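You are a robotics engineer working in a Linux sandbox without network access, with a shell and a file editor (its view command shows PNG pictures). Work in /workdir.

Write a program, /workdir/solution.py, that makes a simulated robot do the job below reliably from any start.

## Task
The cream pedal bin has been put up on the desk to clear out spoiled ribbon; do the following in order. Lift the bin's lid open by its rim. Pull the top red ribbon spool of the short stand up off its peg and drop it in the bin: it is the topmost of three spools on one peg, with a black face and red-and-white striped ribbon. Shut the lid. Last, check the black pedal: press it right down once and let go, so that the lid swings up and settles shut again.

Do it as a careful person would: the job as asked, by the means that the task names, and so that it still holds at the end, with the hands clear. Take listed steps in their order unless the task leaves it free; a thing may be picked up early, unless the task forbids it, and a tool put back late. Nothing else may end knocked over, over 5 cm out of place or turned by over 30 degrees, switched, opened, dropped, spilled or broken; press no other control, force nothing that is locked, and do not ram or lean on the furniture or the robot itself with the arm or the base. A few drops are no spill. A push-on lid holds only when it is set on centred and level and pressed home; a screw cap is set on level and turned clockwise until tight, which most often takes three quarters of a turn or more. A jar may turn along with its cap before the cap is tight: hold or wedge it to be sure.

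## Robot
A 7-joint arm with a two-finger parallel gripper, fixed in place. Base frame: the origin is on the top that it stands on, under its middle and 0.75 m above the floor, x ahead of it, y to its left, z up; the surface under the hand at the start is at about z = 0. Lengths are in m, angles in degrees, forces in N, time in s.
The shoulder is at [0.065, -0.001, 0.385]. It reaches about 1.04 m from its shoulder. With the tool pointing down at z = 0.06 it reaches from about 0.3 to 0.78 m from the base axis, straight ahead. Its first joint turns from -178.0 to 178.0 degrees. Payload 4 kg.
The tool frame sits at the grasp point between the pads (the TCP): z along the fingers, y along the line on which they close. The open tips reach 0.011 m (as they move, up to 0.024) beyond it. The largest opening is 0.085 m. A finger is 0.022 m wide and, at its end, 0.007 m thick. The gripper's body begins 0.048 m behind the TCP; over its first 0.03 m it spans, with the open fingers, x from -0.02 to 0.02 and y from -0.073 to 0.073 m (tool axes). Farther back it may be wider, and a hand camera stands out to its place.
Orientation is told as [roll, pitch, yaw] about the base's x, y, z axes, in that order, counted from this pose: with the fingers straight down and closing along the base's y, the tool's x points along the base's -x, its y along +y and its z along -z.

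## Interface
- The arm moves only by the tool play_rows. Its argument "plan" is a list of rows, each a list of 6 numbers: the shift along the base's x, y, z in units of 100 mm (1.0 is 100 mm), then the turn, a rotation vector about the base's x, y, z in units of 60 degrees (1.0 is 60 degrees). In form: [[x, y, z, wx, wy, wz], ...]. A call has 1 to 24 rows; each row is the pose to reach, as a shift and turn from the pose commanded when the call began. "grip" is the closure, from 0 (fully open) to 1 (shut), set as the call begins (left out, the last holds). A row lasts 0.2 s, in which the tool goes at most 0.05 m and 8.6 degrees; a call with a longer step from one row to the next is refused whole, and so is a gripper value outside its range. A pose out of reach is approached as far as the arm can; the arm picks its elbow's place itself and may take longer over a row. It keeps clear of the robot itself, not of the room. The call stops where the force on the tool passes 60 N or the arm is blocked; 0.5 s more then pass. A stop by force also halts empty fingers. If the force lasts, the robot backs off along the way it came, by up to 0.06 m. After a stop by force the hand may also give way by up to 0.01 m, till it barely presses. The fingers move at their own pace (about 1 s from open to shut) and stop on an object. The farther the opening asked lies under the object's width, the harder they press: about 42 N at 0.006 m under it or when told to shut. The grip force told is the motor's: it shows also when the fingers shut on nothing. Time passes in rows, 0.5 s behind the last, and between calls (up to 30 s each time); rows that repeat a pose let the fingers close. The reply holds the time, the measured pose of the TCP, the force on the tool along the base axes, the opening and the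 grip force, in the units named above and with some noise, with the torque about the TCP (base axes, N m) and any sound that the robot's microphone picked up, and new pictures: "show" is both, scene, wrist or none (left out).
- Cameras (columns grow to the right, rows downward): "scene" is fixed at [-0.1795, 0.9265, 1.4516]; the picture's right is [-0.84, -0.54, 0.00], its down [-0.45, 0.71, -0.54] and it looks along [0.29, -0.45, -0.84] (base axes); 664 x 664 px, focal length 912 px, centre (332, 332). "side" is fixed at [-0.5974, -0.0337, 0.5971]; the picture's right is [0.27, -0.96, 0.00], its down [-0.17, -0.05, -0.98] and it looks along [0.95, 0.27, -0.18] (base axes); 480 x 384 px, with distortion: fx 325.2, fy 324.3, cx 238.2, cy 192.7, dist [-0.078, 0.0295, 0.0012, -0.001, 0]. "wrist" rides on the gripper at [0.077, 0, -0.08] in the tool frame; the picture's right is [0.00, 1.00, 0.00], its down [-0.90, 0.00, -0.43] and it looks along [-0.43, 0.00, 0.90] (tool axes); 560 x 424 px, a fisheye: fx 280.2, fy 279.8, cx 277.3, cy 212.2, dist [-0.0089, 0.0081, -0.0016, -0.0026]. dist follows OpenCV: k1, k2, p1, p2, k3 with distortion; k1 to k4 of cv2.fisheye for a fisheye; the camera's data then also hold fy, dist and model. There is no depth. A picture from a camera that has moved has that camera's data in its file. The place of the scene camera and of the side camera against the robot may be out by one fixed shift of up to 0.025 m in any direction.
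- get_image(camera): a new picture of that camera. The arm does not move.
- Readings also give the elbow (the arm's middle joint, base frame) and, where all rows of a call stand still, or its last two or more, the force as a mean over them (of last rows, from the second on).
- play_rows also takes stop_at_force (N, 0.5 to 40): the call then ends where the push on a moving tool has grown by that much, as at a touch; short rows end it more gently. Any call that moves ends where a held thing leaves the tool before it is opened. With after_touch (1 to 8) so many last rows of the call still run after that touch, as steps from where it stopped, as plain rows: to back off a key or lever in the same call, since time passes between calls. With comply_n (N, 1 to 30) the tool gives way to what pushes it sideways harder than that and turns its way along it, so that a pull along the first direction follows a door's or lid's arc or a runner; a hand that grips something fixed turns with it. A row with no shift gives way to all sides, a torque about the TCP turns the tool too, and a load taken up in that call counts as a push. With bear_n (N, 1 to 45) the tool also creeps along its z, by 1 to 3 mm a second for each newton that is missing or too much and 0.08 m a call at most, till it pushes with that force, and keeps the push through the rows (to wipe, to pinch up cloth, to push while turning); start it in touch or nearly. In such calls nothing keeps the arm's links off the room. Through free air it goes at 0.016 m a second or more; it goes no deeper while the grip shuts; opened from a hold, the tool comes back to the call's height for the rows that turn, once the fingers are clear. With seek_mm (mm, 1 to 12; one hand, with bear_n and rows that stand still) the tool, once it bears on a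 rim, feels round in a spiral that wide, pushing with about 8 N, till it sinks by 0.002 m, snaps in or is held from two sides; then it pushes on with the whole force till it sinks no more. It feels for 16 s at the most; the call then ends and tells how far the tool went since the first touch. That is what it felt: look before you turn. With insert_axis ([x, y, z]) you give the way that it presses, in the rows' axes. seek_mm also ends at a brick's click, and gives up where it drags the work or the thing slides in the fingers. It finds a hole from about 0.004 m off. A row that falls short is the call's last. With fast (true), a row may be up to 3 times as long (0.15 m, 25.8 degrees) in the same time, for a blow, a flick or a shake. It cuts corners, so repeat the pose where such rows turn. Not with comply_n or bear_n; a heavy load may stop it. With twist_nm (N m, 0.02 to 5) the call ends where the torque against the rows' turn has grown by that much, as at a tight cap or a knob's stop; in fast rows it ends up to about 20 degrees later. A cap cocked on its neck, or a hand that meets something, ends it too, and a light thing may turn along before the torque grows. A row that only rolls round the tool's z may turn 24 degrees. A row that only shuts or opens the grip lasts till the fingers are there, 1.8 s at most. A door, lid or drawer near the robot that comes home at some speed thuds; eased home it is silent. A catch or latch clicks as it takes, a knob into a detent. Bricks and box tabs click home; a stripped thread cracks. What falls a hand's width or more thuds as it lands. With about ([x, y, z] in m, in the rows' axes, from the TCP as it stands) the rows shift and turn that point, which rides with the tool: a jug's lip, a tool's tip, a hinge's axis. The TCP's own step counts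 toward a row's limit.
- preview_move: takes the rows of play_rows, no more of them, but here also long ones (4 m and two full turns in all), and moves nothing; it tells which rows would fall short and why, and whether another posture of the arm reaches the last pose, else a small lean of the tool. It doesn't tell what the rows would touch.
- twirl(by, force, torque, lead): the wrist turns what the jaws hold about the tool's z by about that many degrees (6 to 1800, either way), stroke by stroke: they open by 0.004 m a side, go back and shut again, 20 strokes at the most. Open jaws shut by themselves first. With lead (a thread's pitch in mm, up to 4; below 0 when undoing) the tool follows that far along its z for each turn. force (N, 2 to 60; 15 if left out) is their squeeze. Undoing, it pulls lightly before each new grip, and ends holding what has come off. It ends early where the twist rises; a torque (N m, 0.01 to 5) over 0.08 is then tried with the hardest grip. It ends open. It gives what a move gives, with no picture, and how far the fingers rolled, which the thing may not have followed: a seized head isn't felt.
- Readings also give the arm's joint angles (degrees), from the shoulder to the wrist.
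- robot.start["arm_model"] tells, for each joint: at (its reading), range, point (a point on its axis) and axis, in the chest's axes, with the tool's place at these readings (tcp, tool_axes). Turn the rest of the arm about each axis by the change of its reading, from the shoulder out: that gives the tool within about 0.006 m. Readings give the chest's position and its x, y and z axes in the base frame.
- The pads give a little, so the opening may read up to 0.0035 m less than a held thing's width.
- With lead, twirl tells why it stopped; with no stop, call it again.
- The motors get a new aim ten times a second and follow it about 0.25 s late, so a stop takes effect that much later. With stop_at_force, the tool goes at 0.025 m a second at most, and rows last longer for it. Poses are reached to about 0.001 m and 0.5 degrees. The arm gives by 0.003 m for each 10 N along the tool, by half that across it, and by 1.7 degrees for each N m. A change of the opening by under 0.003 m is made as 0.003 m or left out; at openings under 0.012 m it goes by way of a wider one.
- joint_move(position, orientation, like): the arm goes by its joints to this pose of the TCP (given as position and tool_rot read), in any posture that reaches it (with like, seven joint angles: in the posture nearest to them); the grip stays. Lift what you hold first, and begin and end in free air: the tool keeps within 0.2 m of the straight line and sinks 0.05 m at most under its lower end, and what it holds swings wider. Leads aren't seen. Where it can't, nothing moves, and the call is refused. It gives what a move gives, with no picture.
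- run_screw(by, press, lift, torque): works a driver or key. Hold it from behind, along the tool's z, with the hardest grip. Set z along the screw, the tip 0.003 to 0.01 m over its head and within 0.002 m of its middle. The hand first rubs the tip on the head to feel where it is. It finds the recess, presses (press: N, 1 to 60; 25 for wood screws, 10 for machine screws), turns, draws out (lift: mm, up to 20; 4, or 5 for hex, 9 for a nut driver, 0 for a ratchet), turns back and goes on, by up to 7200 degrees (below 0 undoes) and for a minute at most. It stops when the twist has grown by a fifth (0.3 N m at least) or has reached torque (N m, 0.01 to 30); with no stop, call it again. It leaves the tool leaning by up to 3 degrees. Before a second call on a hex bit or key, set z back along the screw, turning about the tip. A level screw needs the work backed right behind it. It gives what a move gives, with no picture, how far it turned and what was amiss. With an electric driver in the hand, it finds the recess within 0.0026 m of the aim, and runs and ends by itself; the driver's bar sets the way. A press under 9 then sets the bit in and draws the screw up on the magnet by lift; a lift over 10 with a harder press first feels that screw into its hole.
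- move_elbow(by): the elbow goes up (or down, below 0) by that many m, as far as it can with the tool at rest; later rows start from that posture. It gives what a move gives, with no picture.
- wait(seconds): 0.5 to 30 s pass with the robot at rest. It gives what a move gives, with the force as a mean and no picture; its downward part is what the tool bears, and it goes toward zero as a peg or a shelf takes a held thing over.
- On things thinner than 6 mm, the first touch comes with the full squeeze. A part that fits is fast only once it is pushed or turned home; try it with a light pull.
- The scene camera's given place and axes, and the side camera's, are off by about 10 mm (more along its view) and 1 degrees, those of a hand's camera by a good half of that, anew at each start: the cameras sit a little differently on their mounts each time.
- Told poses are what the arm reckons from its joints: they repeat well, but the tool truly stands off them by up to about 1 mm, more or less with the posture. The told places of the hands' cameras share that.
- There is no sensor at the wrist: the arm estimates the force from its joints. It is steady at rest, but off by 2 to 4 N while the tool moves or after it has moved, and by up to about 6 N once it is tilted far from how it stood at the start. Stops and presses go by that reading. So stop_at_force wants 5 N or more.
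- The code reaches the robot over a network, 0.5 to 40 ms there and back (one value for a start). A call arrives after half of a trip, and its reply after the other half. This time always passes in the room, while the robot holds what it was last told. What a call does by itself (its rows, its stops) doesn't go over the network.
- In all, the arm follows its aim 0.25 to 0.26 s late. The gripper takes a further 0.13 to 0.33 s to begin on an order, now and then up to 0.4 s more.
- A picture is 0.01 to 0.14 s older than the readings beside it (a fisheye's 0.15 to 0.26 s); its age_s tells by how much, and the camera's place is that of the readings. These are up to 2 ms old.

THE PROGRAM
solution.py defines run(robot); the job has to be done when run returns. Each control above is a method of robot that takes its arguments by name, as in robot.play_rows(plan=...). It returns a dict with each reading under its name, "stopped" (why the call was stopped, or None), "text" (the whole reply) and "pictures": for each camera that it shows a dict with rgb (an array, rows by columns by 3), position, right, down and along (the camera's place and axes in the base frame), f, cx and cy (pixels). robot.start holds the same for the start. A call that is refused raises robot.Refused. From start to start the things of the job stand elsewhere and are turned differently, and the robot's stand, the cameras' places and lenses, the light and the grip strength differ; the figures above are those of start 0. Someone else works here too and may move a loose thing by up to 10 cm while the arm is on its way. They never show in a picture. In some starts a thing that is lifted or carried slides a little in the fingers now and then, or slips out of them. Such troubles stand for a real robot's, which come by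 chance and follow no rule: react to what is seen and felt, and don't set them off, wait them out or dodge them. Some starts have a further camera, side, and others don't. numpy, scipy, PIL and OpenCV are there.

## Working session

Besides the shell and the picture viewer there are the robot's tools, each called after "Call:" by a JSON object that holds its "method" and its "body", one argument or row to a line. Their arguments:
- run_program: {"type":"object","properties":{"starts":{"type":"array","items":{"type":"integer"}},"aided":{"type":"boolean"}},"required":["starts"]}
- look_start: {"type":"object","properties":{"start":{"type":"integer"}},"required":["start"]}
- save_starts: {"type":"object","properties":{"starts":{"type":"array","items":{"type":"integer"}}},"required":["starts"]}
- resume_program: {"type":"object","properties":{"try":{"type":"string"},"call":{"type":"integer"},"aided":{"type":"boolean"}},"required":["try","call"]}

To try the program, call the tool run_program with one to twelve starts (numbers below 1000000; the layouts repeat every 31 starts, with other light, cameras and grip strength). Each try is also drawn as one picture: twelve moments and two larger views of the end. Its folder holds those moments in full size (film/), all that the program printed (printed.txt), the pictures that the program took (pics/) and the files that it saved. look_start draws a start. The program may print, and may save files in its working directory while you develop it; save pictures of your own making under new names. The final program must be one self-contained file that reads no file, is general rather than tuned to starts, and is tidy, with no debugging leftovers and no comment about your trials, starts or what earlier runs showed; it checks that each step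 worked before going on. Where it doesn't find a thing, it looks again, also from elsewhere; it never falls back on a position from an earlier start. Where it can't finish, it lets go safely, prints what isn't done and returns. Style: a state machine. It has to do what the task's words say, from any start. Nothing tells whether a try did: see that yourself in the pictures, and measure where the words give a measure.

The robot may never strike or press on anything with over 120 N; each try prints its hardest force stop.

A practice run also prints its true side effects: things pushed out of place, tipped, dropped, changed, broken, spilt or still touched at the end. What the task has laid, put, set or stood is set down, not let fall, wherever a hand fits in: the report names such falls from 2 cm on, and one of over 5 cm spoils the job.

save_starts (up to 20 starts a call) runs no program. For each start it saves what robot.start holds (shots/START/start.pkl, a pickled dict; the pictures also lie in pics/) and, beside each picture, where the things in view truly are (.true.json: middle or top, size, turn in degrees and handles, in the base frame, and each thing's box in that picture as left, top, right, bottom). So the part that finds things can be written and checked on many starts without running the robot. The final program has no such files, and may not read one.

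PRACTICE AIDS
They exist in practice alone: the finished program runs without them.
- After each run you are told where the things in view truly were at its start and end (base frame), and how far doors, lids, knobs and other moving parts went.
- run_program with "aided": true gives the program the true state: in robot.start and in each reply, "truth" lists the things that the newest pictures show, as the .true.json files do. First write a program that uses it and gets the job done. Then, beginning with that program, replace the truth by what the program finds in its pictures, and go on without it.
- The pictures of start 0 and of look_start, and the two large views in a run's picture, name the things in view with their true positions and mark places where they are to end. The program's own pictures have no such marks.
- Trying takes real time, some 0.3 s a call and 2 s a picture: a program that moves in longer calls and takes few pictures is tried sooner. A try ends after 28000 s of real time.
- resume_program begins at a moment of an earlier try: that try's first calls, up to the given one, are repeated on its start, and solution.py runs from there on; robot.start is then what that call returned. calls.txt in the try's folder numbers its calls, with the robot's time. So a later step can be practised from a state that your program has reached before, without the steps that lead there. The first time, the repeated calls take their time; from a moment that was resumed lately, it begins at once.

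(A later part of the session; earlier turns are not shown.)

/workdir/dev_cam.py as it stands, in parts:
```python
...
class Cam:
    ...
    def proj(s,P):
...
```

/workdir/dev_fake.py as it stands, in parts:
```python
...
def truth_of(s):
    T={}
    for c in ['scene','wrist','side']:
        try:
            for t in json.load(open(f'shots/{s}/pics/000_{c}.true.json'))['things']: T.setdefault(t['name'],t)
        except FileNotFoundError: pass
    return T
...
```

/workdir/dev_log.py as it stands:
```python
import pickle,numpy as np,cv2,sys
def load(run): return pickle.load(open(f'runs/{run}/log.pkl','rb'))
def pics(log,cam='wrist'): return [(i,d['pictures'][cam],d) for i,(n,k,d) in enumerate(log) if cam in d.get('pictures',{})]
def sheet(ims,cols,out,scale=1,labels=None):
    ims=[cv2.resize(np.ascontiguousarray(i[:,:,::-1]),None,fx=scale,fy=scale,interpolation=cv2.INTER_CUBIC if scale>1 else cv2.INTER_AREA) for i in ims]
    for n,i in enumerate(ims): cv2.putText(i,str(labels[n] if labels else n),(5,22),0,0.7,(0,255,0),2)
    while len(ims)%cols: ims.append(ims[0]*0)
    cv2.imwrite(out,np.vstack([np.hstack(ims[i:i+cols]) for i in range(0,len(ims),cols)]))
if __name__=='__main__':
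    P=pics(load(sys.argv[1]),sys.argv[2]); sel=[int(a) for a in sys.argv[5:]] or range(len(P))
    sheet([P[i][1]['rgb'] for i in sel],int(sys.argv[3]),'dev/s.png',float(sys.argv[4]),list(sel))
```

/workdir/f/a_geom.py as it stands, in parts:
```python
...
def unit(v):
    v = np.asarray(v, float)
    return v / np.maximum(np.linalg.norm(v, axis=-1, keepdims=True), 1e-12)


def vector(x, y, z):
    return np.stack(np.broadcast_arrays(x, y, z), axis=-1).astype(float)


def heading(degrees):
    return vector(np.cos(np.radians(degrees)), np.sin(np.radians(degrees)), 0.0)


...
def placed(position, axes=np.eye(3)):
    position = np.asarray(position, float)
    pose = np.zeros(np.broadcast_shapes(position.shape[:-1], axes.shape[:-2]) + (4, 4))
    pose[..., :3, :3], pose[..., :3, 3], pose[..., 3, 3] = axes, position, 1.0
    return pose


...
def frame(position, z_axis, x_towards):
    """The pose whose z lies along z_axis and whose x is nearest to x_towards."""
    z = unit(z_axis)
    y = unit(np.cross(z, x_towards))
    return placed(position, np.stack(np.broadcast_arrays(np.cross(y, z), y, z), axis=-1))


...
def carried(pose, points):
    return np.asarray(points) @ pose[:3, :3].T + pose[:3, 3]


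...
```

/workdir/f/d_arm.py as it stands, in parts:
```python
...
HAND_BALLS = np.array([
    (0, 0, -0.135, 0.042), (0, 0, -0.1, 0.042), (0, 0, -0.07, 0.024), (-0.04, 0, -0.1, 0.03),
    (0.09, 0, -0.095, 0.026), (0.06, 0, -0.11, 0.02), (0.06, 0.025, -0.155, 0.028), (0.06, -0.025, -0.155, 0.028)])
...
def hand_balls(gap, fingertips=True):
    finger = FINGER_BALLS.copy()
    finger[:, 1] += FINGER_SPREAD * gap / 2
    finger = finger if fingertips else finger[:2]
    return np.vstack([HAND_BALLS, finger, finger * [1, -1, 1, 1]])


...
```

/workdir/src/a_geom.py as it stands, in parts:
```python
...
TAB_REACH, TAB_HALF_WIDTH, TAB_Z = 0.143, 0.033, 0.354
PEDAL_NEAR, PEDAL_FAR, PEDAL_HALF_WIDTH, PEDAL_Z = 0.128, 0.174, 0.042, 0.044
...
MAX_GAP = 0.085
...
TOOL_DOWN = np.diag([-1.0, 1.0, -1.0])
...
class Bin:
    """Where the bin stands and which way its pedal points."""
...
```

```bash
cd /workdir; python3 - <<'E'
from dev_cam import *
L=load('003_start0'); P=pics(L); fx=np.load('dev/fix0.npy'); ims=[];lab=[]
for k,(i,p,d) in enumerate(P):
    c=Cam(p,fx); u=c.proj(np.array([0.57,-0.07,0.07])); r=np.linalg.norm(c.o-[0.57,-0.07,0.07]); h=0.13*280/r; s=240/(2*h)
    im=cv2.warpAffine((255*(c.rgb/255.)**0.7).astype(np.uint8),np.array([[s,0,120-s*u[0]],[0,s,120-s*u[1]]]),(240,240),flags=cv2.INTER_CUBIC); ims.append(im); lab.append(k)
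    print(k,c.o.round(2),end='; ')
from dev_fake import truth_of
for n in (4,5,9,12,16):
    p=pickle.load(open(f'shots/{n}/start.pkl','rb'))['pictures']['wrist']; c=Cam(p); sp=np.array(truth_of(n)['ribbon spool']['centre']); u=c.proj(sp); r=np.linalg.norm(c.o-sp); h=0.13*280/r; s=240/(2*h)
    ims.append(cv2.warpAffine((255*(c.rgb/255.)**0.7).astype(np.uint8),np.array([[s,0,120-s*u[0]],[0,s,120-s*u[1]]]),(240,240),flags=cv2.INTER_CUBIC)); lab.append('s%d'%n)
sheet(ims,6,'dev/s.png',1,lab)
E
```

```text
0 [0.29 0.03 0.57]; 1 [ 0.35 -0.03  0.57]; 2 [ 0.4  -0.09  0.57]; 3 [ 0.46 -0.11  0.57]; 4 [ 0.43 -0.19  0.44]; 5 [ 0.41 -0.17  0.44]; 6 [ 0.42 -0.18  0.36]; 7 [ 0.41 -0.22  0.29]; 8 [ 0.43 -0.25  0.29]; 9 [ 0.41 -0.26  0.21]; 10 [ 0.39 -0.24  0.21]; 11 [ 0.41 -0.22  0.36]; 12 [0.35 0.03 0.57]; 13 [0.38 0.09 0.57]; 14 [0.45 0.1  0.57]; 15 [0.4  0.19 0.57]; 16 [0.34 0.25 0.57]; 17 [0.33 0.28 0.57]; 18 [0.28 0.33 0.6 ]; 
```

View /workdir/dev/s.png

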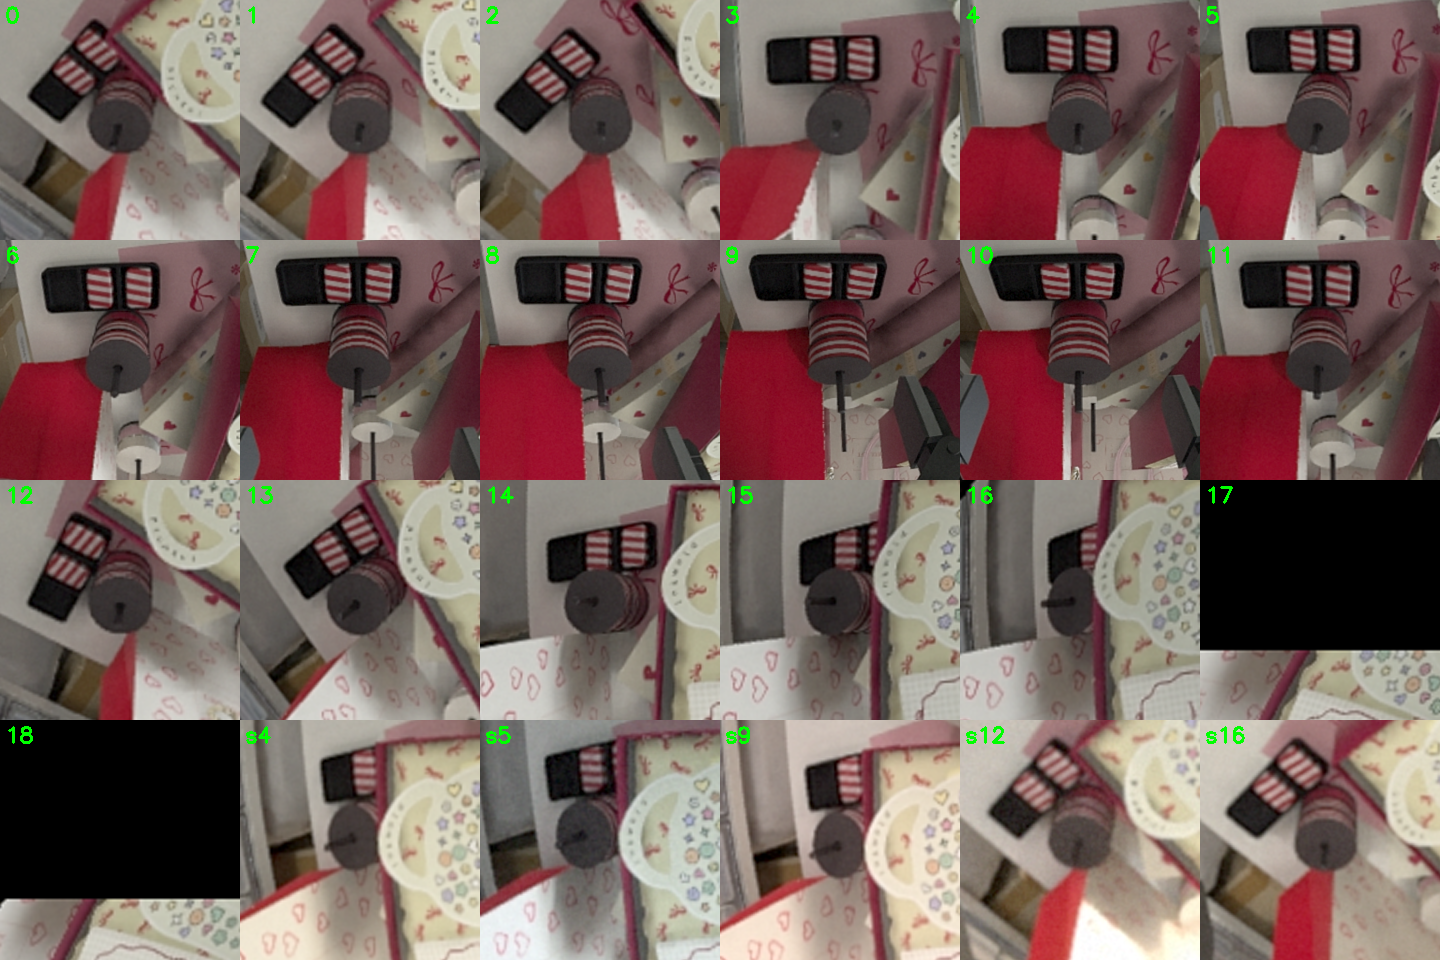

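```bash
cd /workdir; cat > f/b_view.py <<'E'

# ---------------------------------------------------------------- pictures

class View:
    """One picture with its camera. fix, shared by all views of that camera, corrects how it sits on its mount."""

    def __init__(self, picture, fix, tool=None, gap=MAX_GAP):
        self.fix = fix
        axes = np.column_stack([picture["right"], picture["down"], picture["along"]])
        self.told = placed(picture["position"], Rotation.from_matrix(axes).as_matrix())
        self.focal = np.array([picture["f"], picture.get("fy", picture["f"])])
        self.middle = np.array([picture["cx"], picture["cy"]])
        self.fisheye = picture.get("model") == "fisheye"
        self.lens = np.array([1.0, *picture.get("dist", [])])
        # The square root evens out the contrast between lit and shaded parts.
        self.image = cv2.GaussianBlur(np.sqrt(picture["rgb"].astype(np.float32) / 255), (0, 0), 0.7)
        self.usable = np.zeros(self.image.shape[:2], np.float32)
        self.usable[3:-3, 3:-3] = 1
        if self.fisheye:
            rays = self.own_rays(np.moveaxis(np.mgrid[:self.usable.shape[0], :self.usable.shape[1]][::-1], 0, -1))
            self.usable[rays[..., 2] < np.cos(np.radians(56))] = 0
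            for *centre, radius in hand_balls(gap)[len(HAND_BALLS):]:
                way = carried(np.linalg.inv(self.told) @ tool, centre)
                self.usable[rays @ unit(way) > np.cos((radius + 0.013) / np.linalg.norm(way))] = 0

    @property
    def pose(self):
        return self.told @ placed(self.fix[:3], Rotation.from_rotvec(self.fix[3:]).as_matrix())

    @property
    def eye(self):
        return self.pose[:3, 3]

    def stretch(self, angle):
        return np.polynomial.polynomial.polyval(angle ** 2, self.lens)

    def own_rays(self, pixels):
        """The fisheye's rays through these pixels, in the camera's frame."""
        flat = (pixels - self.middle) / self.focal
        angle = radius = np.linalg.norm(flat, axis=-1, keepdims=True)
        for _ in range(4):
            angle = radius / self.stretch(angle)
        return np.concatenate([unit(flat) * np.sin(angle), np.cos(angle)], axis=-1)

    def project(self, points):
        p = carried(np.linalg.inv(self.pose), points)
        if not self.fisheye:
            return p[..., :2] / np.maximum(p[..., 2:], 1e-3) * self.focal + self.middle
        off_axis = np.maximum(np.hypot(p[..., :1], p[..., 1:2]), 1e-9)
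        angle = np.arctan2(off_axis, p[..., 2:])
        return p[..., :2] * (angle * self.stretch(np.minimum(angle, 1.3)) / off_axis) * self.focal + self.middle

    def read(self, pixels, image=None):
        """The image's values at these pixels; zero outside it."""
        image = self.image if image is None else image
        flat = pixels.reshape(-1, 2).clip(-9, 9999).astype(np.float32)
        rows = np.resize(flat, (len(flat) // 1000 + 1, 1000, 2))
        values = cv2.remap(image, rows, None, cv2.INTER_LINEAR).reshape((-1,) + image.shape[2:])
        return values[:len(flat)].reshape(pixels.shape[:-1] + image.shape[2:])

    def sees(self, pixels):
        return self.read(pixels, self.usable) > 0.99

E
cat > f/c_bin.py <<'E'

# ---------------------------------------------------------------- seeing the bin

def plate_outline(near, far, half_width, corner, z):
    """Points round the free sides of a plate that juts from the bin, each with the direction out of the plate."""
    side = [(x, half_width, 90) for x in np.linspace(near, far - corner, 5)]
    arc = [(far - corner + corner * np.cos(a), half_width - corner + corner * np.sin(a), np.degrees(a))
           for a in (0.5, 1.05)]
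    front = [(far, y, 0) for y in np.linspace(0.003, half_width - corner, 5)]
    half = np.array(side + arc + front)
    x, y, out = np.vstack([half, half * [1, -1, -1]]).T
    return vector(x, y, z), heading(out)
E
cat > dev_v.py <<'E'
import pickle,sys,time,json
exec(''.join(open(f'f/{f}.py').read() for f in ('a_geom','b_view','c_bin','d_arm','e_ways')))
from dev_log import load,pics,sheet
from dev_fake import truth_of
def tool_of(d): return placed(d['position'],Rotation.from_euler('xyz',d['tool_rot'],degrees=True).as_matrix()@TOOL_DOWN)
def views_of(run,cam='wrist',fix=None):
    L=load(run); fix=np.zeros(6) if fix is None else fix; V=[]; last=None
    for n,k,d in L:
        if 'position' in d: last=d
        if cam in d.get('pictures',{}): v=View(d['pictures'][cam],fix,tool_of(last),last['finger_gap']); v.rgb=d['pictures'][cam]['rgb']; V.append(v)
    return V
def start_view(n,cam):
    d=pickle.load(open(f'shots/{n}/start.pkl','rb')); v=View(d['pictures'][cam],np.zeros(6),tool_of(d)); v.rgb=d['pictures'][cam]['rgb']; return v
def true_bin(n):
    T=truth_of(n); return Bin(*T['pedal bin']['centre'][:2],T['pedal bin']['yaw']-90)
def draw(v,sets,centre=None,half=None,size=500,mask=False,rad=1):
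    if centre is None: u=v.middle; h=v.image.shape[1]/2
    else: u=v.project(np.array(centre)); h=half*v.focal[0]/np.linalg.norm(v.eye-centre)
    s=size/(2*h); M=np.array([[s,0,size/2-s*u[0]],[0,s,size/2-s*u[1]]])
    im=(255*(v.rgb/255.)**0.7*((0.5+0.5*v.usable[...,None]) if mask else 1)).astype(np.uint8)
    im=cv2.warpAffine(im,M,(size,size),flags=cv2.INTER_CUBIC)
    for P,col in zip(sets,[(0,255,0),(0,128,255),(255,255,0),(255,0,255),(0,255,255)]*3):
        P=np.asarray(P)
        if not len(P): continue
        px=v.project(P) if P.shape[-1]==3 else P
        for p in (px.reshape(-1,2)*s+M[:,2]).clip(-99,9999): cv2.circle(im,(int(round(p[0]*8)),int(round(p[1]*8))),int(8*rad),col,-1,cv2.LINE_AA,3)
    return im
E
python3 - <<'E'
exec(open('dev_v.py').read())
V=views_of('005_start0',fix=np.load('dev/fix0.npy')); B=Bin(0.2028,0.5822,-136); print(len(V),[v.eye.round(2).tolist() for v in V])
a=np.arange(0,360,8); ring=lambda r,z:carried(B.pose,r*heading(a)+z*Z)
sets=[np.vstack([ring(0.125,0.337),ring(0.127,0.347),ring(0.125,0.02),ring(0.125,0)]),ring(0.127,0.358),carried(B.pose,plate_outline(0.125,TAB_REACH,TAB_HALF_WIDTH,0.006,TAB_Z+0.002)[0]),carried(B.pose,plate_outline(0.13,PEDAL_FAR,PEDAL_HALF_WIDTH,0.01,PEDAL_Z)[0])]
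sheet([draw(v,sets,mask=True,size=480) for v in V[:12]],4,'dev/s.png')
E
```

```text
10 [[0.29, 0.03, 0.57], [0.1, 0.49, 0.62], [0.05, 0.37, 0.61], [-0.04, 0.56, 0.6], [-0.15, 0.52, 0.61], [0.1, 0.51, 0.7], [0.31, 0.31, 0.65], [0.31, 0.26, 0.6], [0.13, 0.29, 0.36], [0.12, 0.32, 0.36]]
```

View /workdir/dev/s.png

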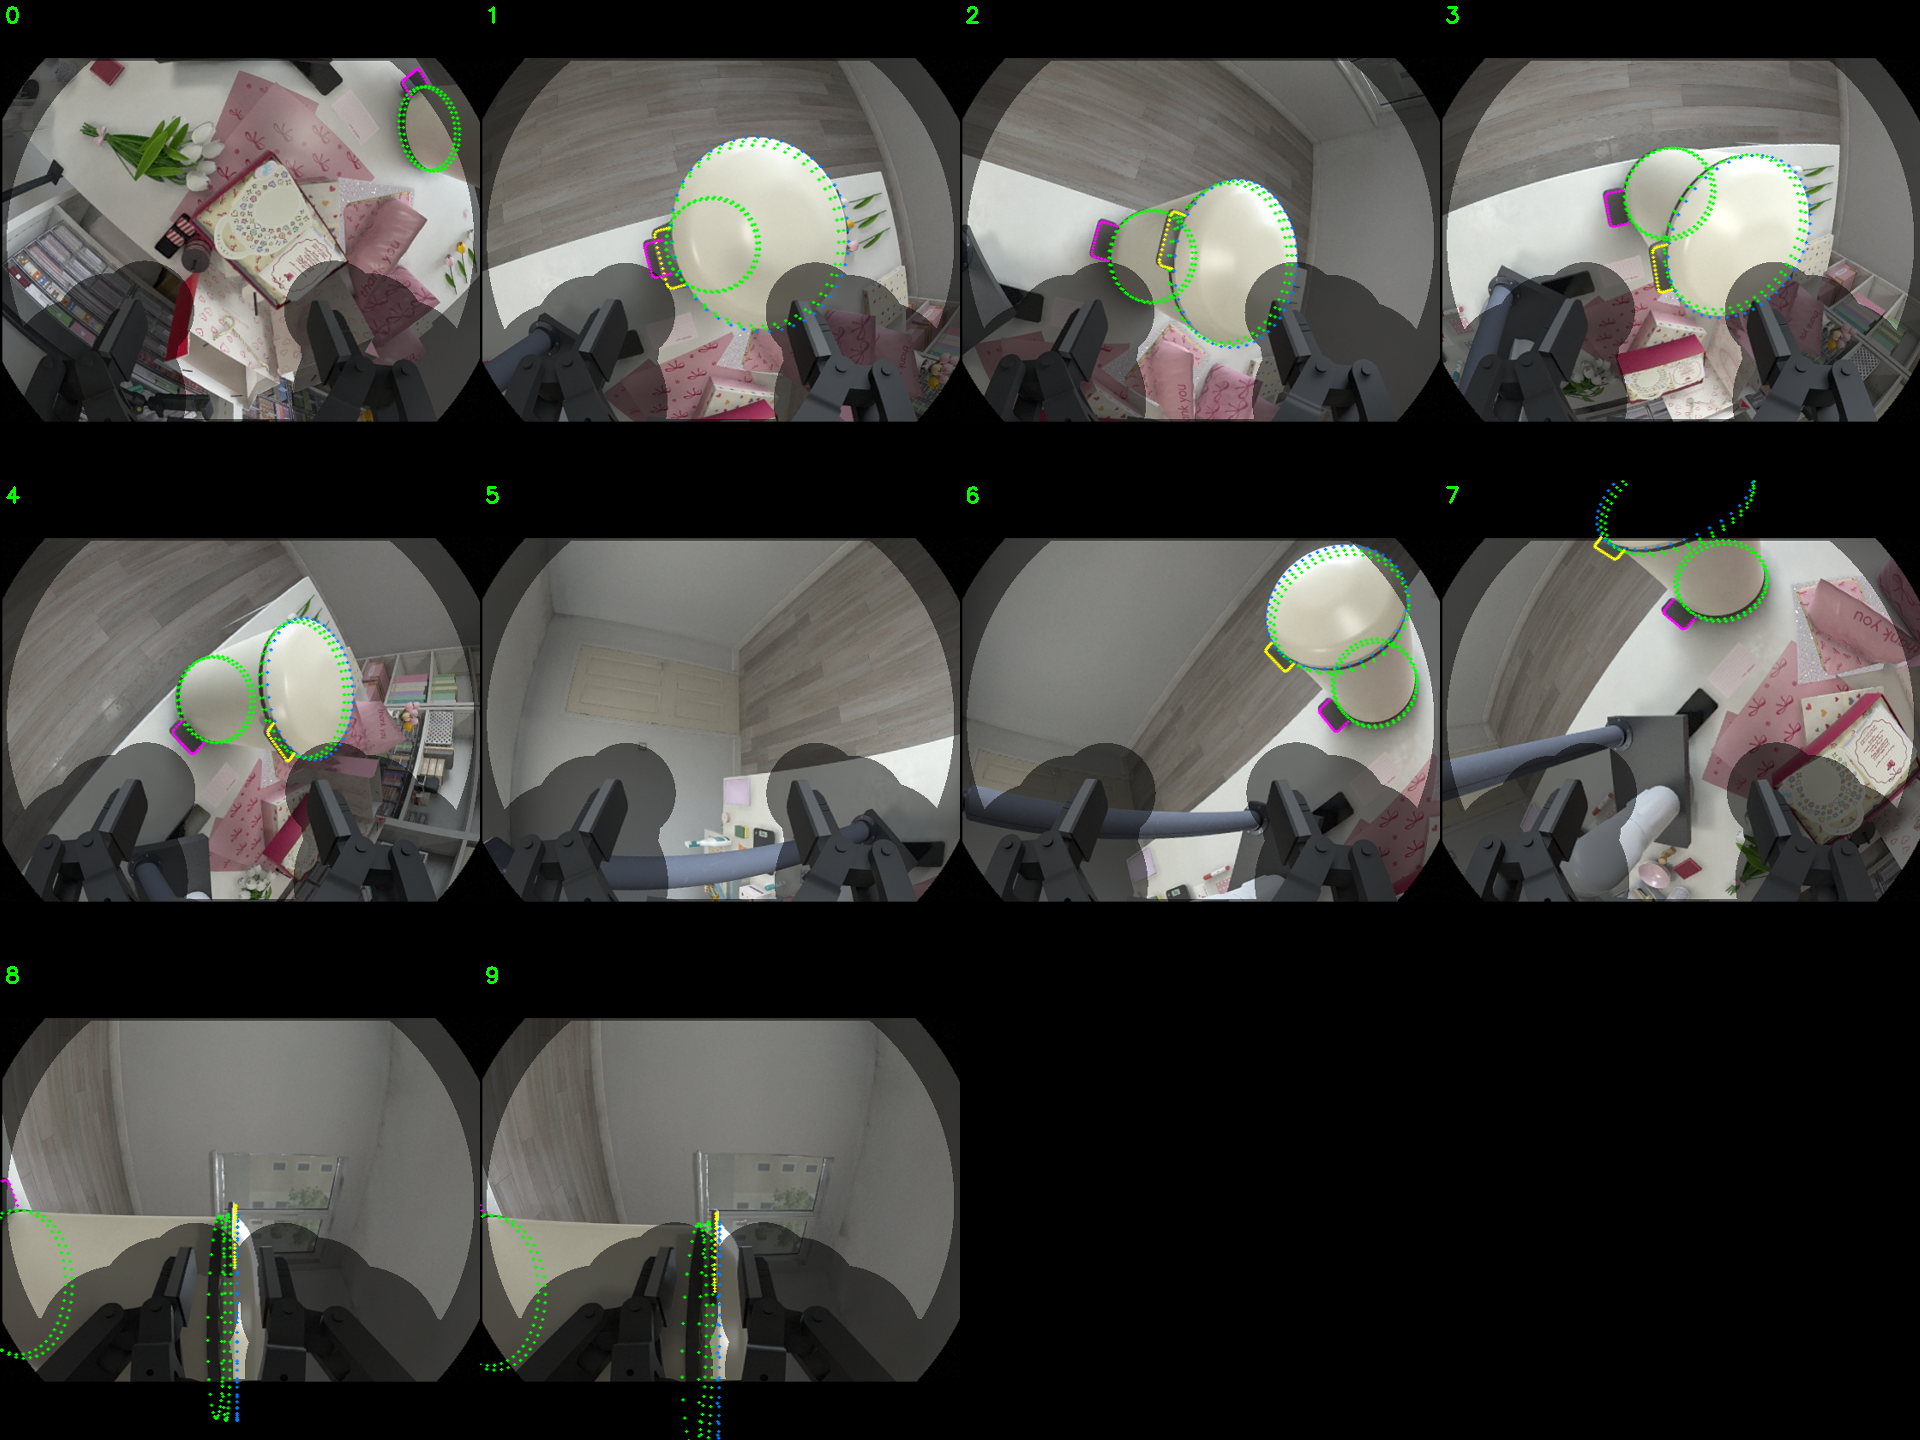

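```bash
cd /workdir; python3 - <<'E'
exec(open('dev_v.py').read())
V=views_of('005_start0',fix=np.load('dev/fix0.npy')); B=Bin(0.2028,0.5822,-136)
a=np.arange(0,360,10); ring=lambda r,z:carried(B.pose,r*heading(a)+z*Z)
sets=[np.vstack([ring(0.125,0.337),ring(0.125,0.02),ring(0.125,0)]),ring(0.127,0.347),carried(B.pose,plate_outline(0.125,TAB_REACH,TAB_HALF_WIDTH,0.006,TAB_Z+0.002)[0]),carried(B.pose,plate_outline(0.13,PEDAL_FAR,PEDAL_HALF_WIDTH,0.01,PEDAL_Z)[0])]
tab=carried(B.pose,[0.125,0,0.35]); ped=carried(B.pose,[0.14,0,0.03])
W=views_of('011_start0',fix=np.load('dev/fix0.npy'))
ims=[draw(V[1],sets,tab,0.07,440),draw(V[2],sets,tab,0.07,440),draw(V[4],sets,tab,0.09,440),draw(V[2],sets,ped,0.12,440),draw(V[4],sets,ped,0.12,440),draw(W[5],sets,ped,0.09,440),draw(V[9],sets,tab,0.04,440),draw(W[2],sets,carried(B.pose,[-0.12,0,0.35]),0.08,440)]
sheet(ims,4,'dev/s.png')
E
```

```text
(no output)
```

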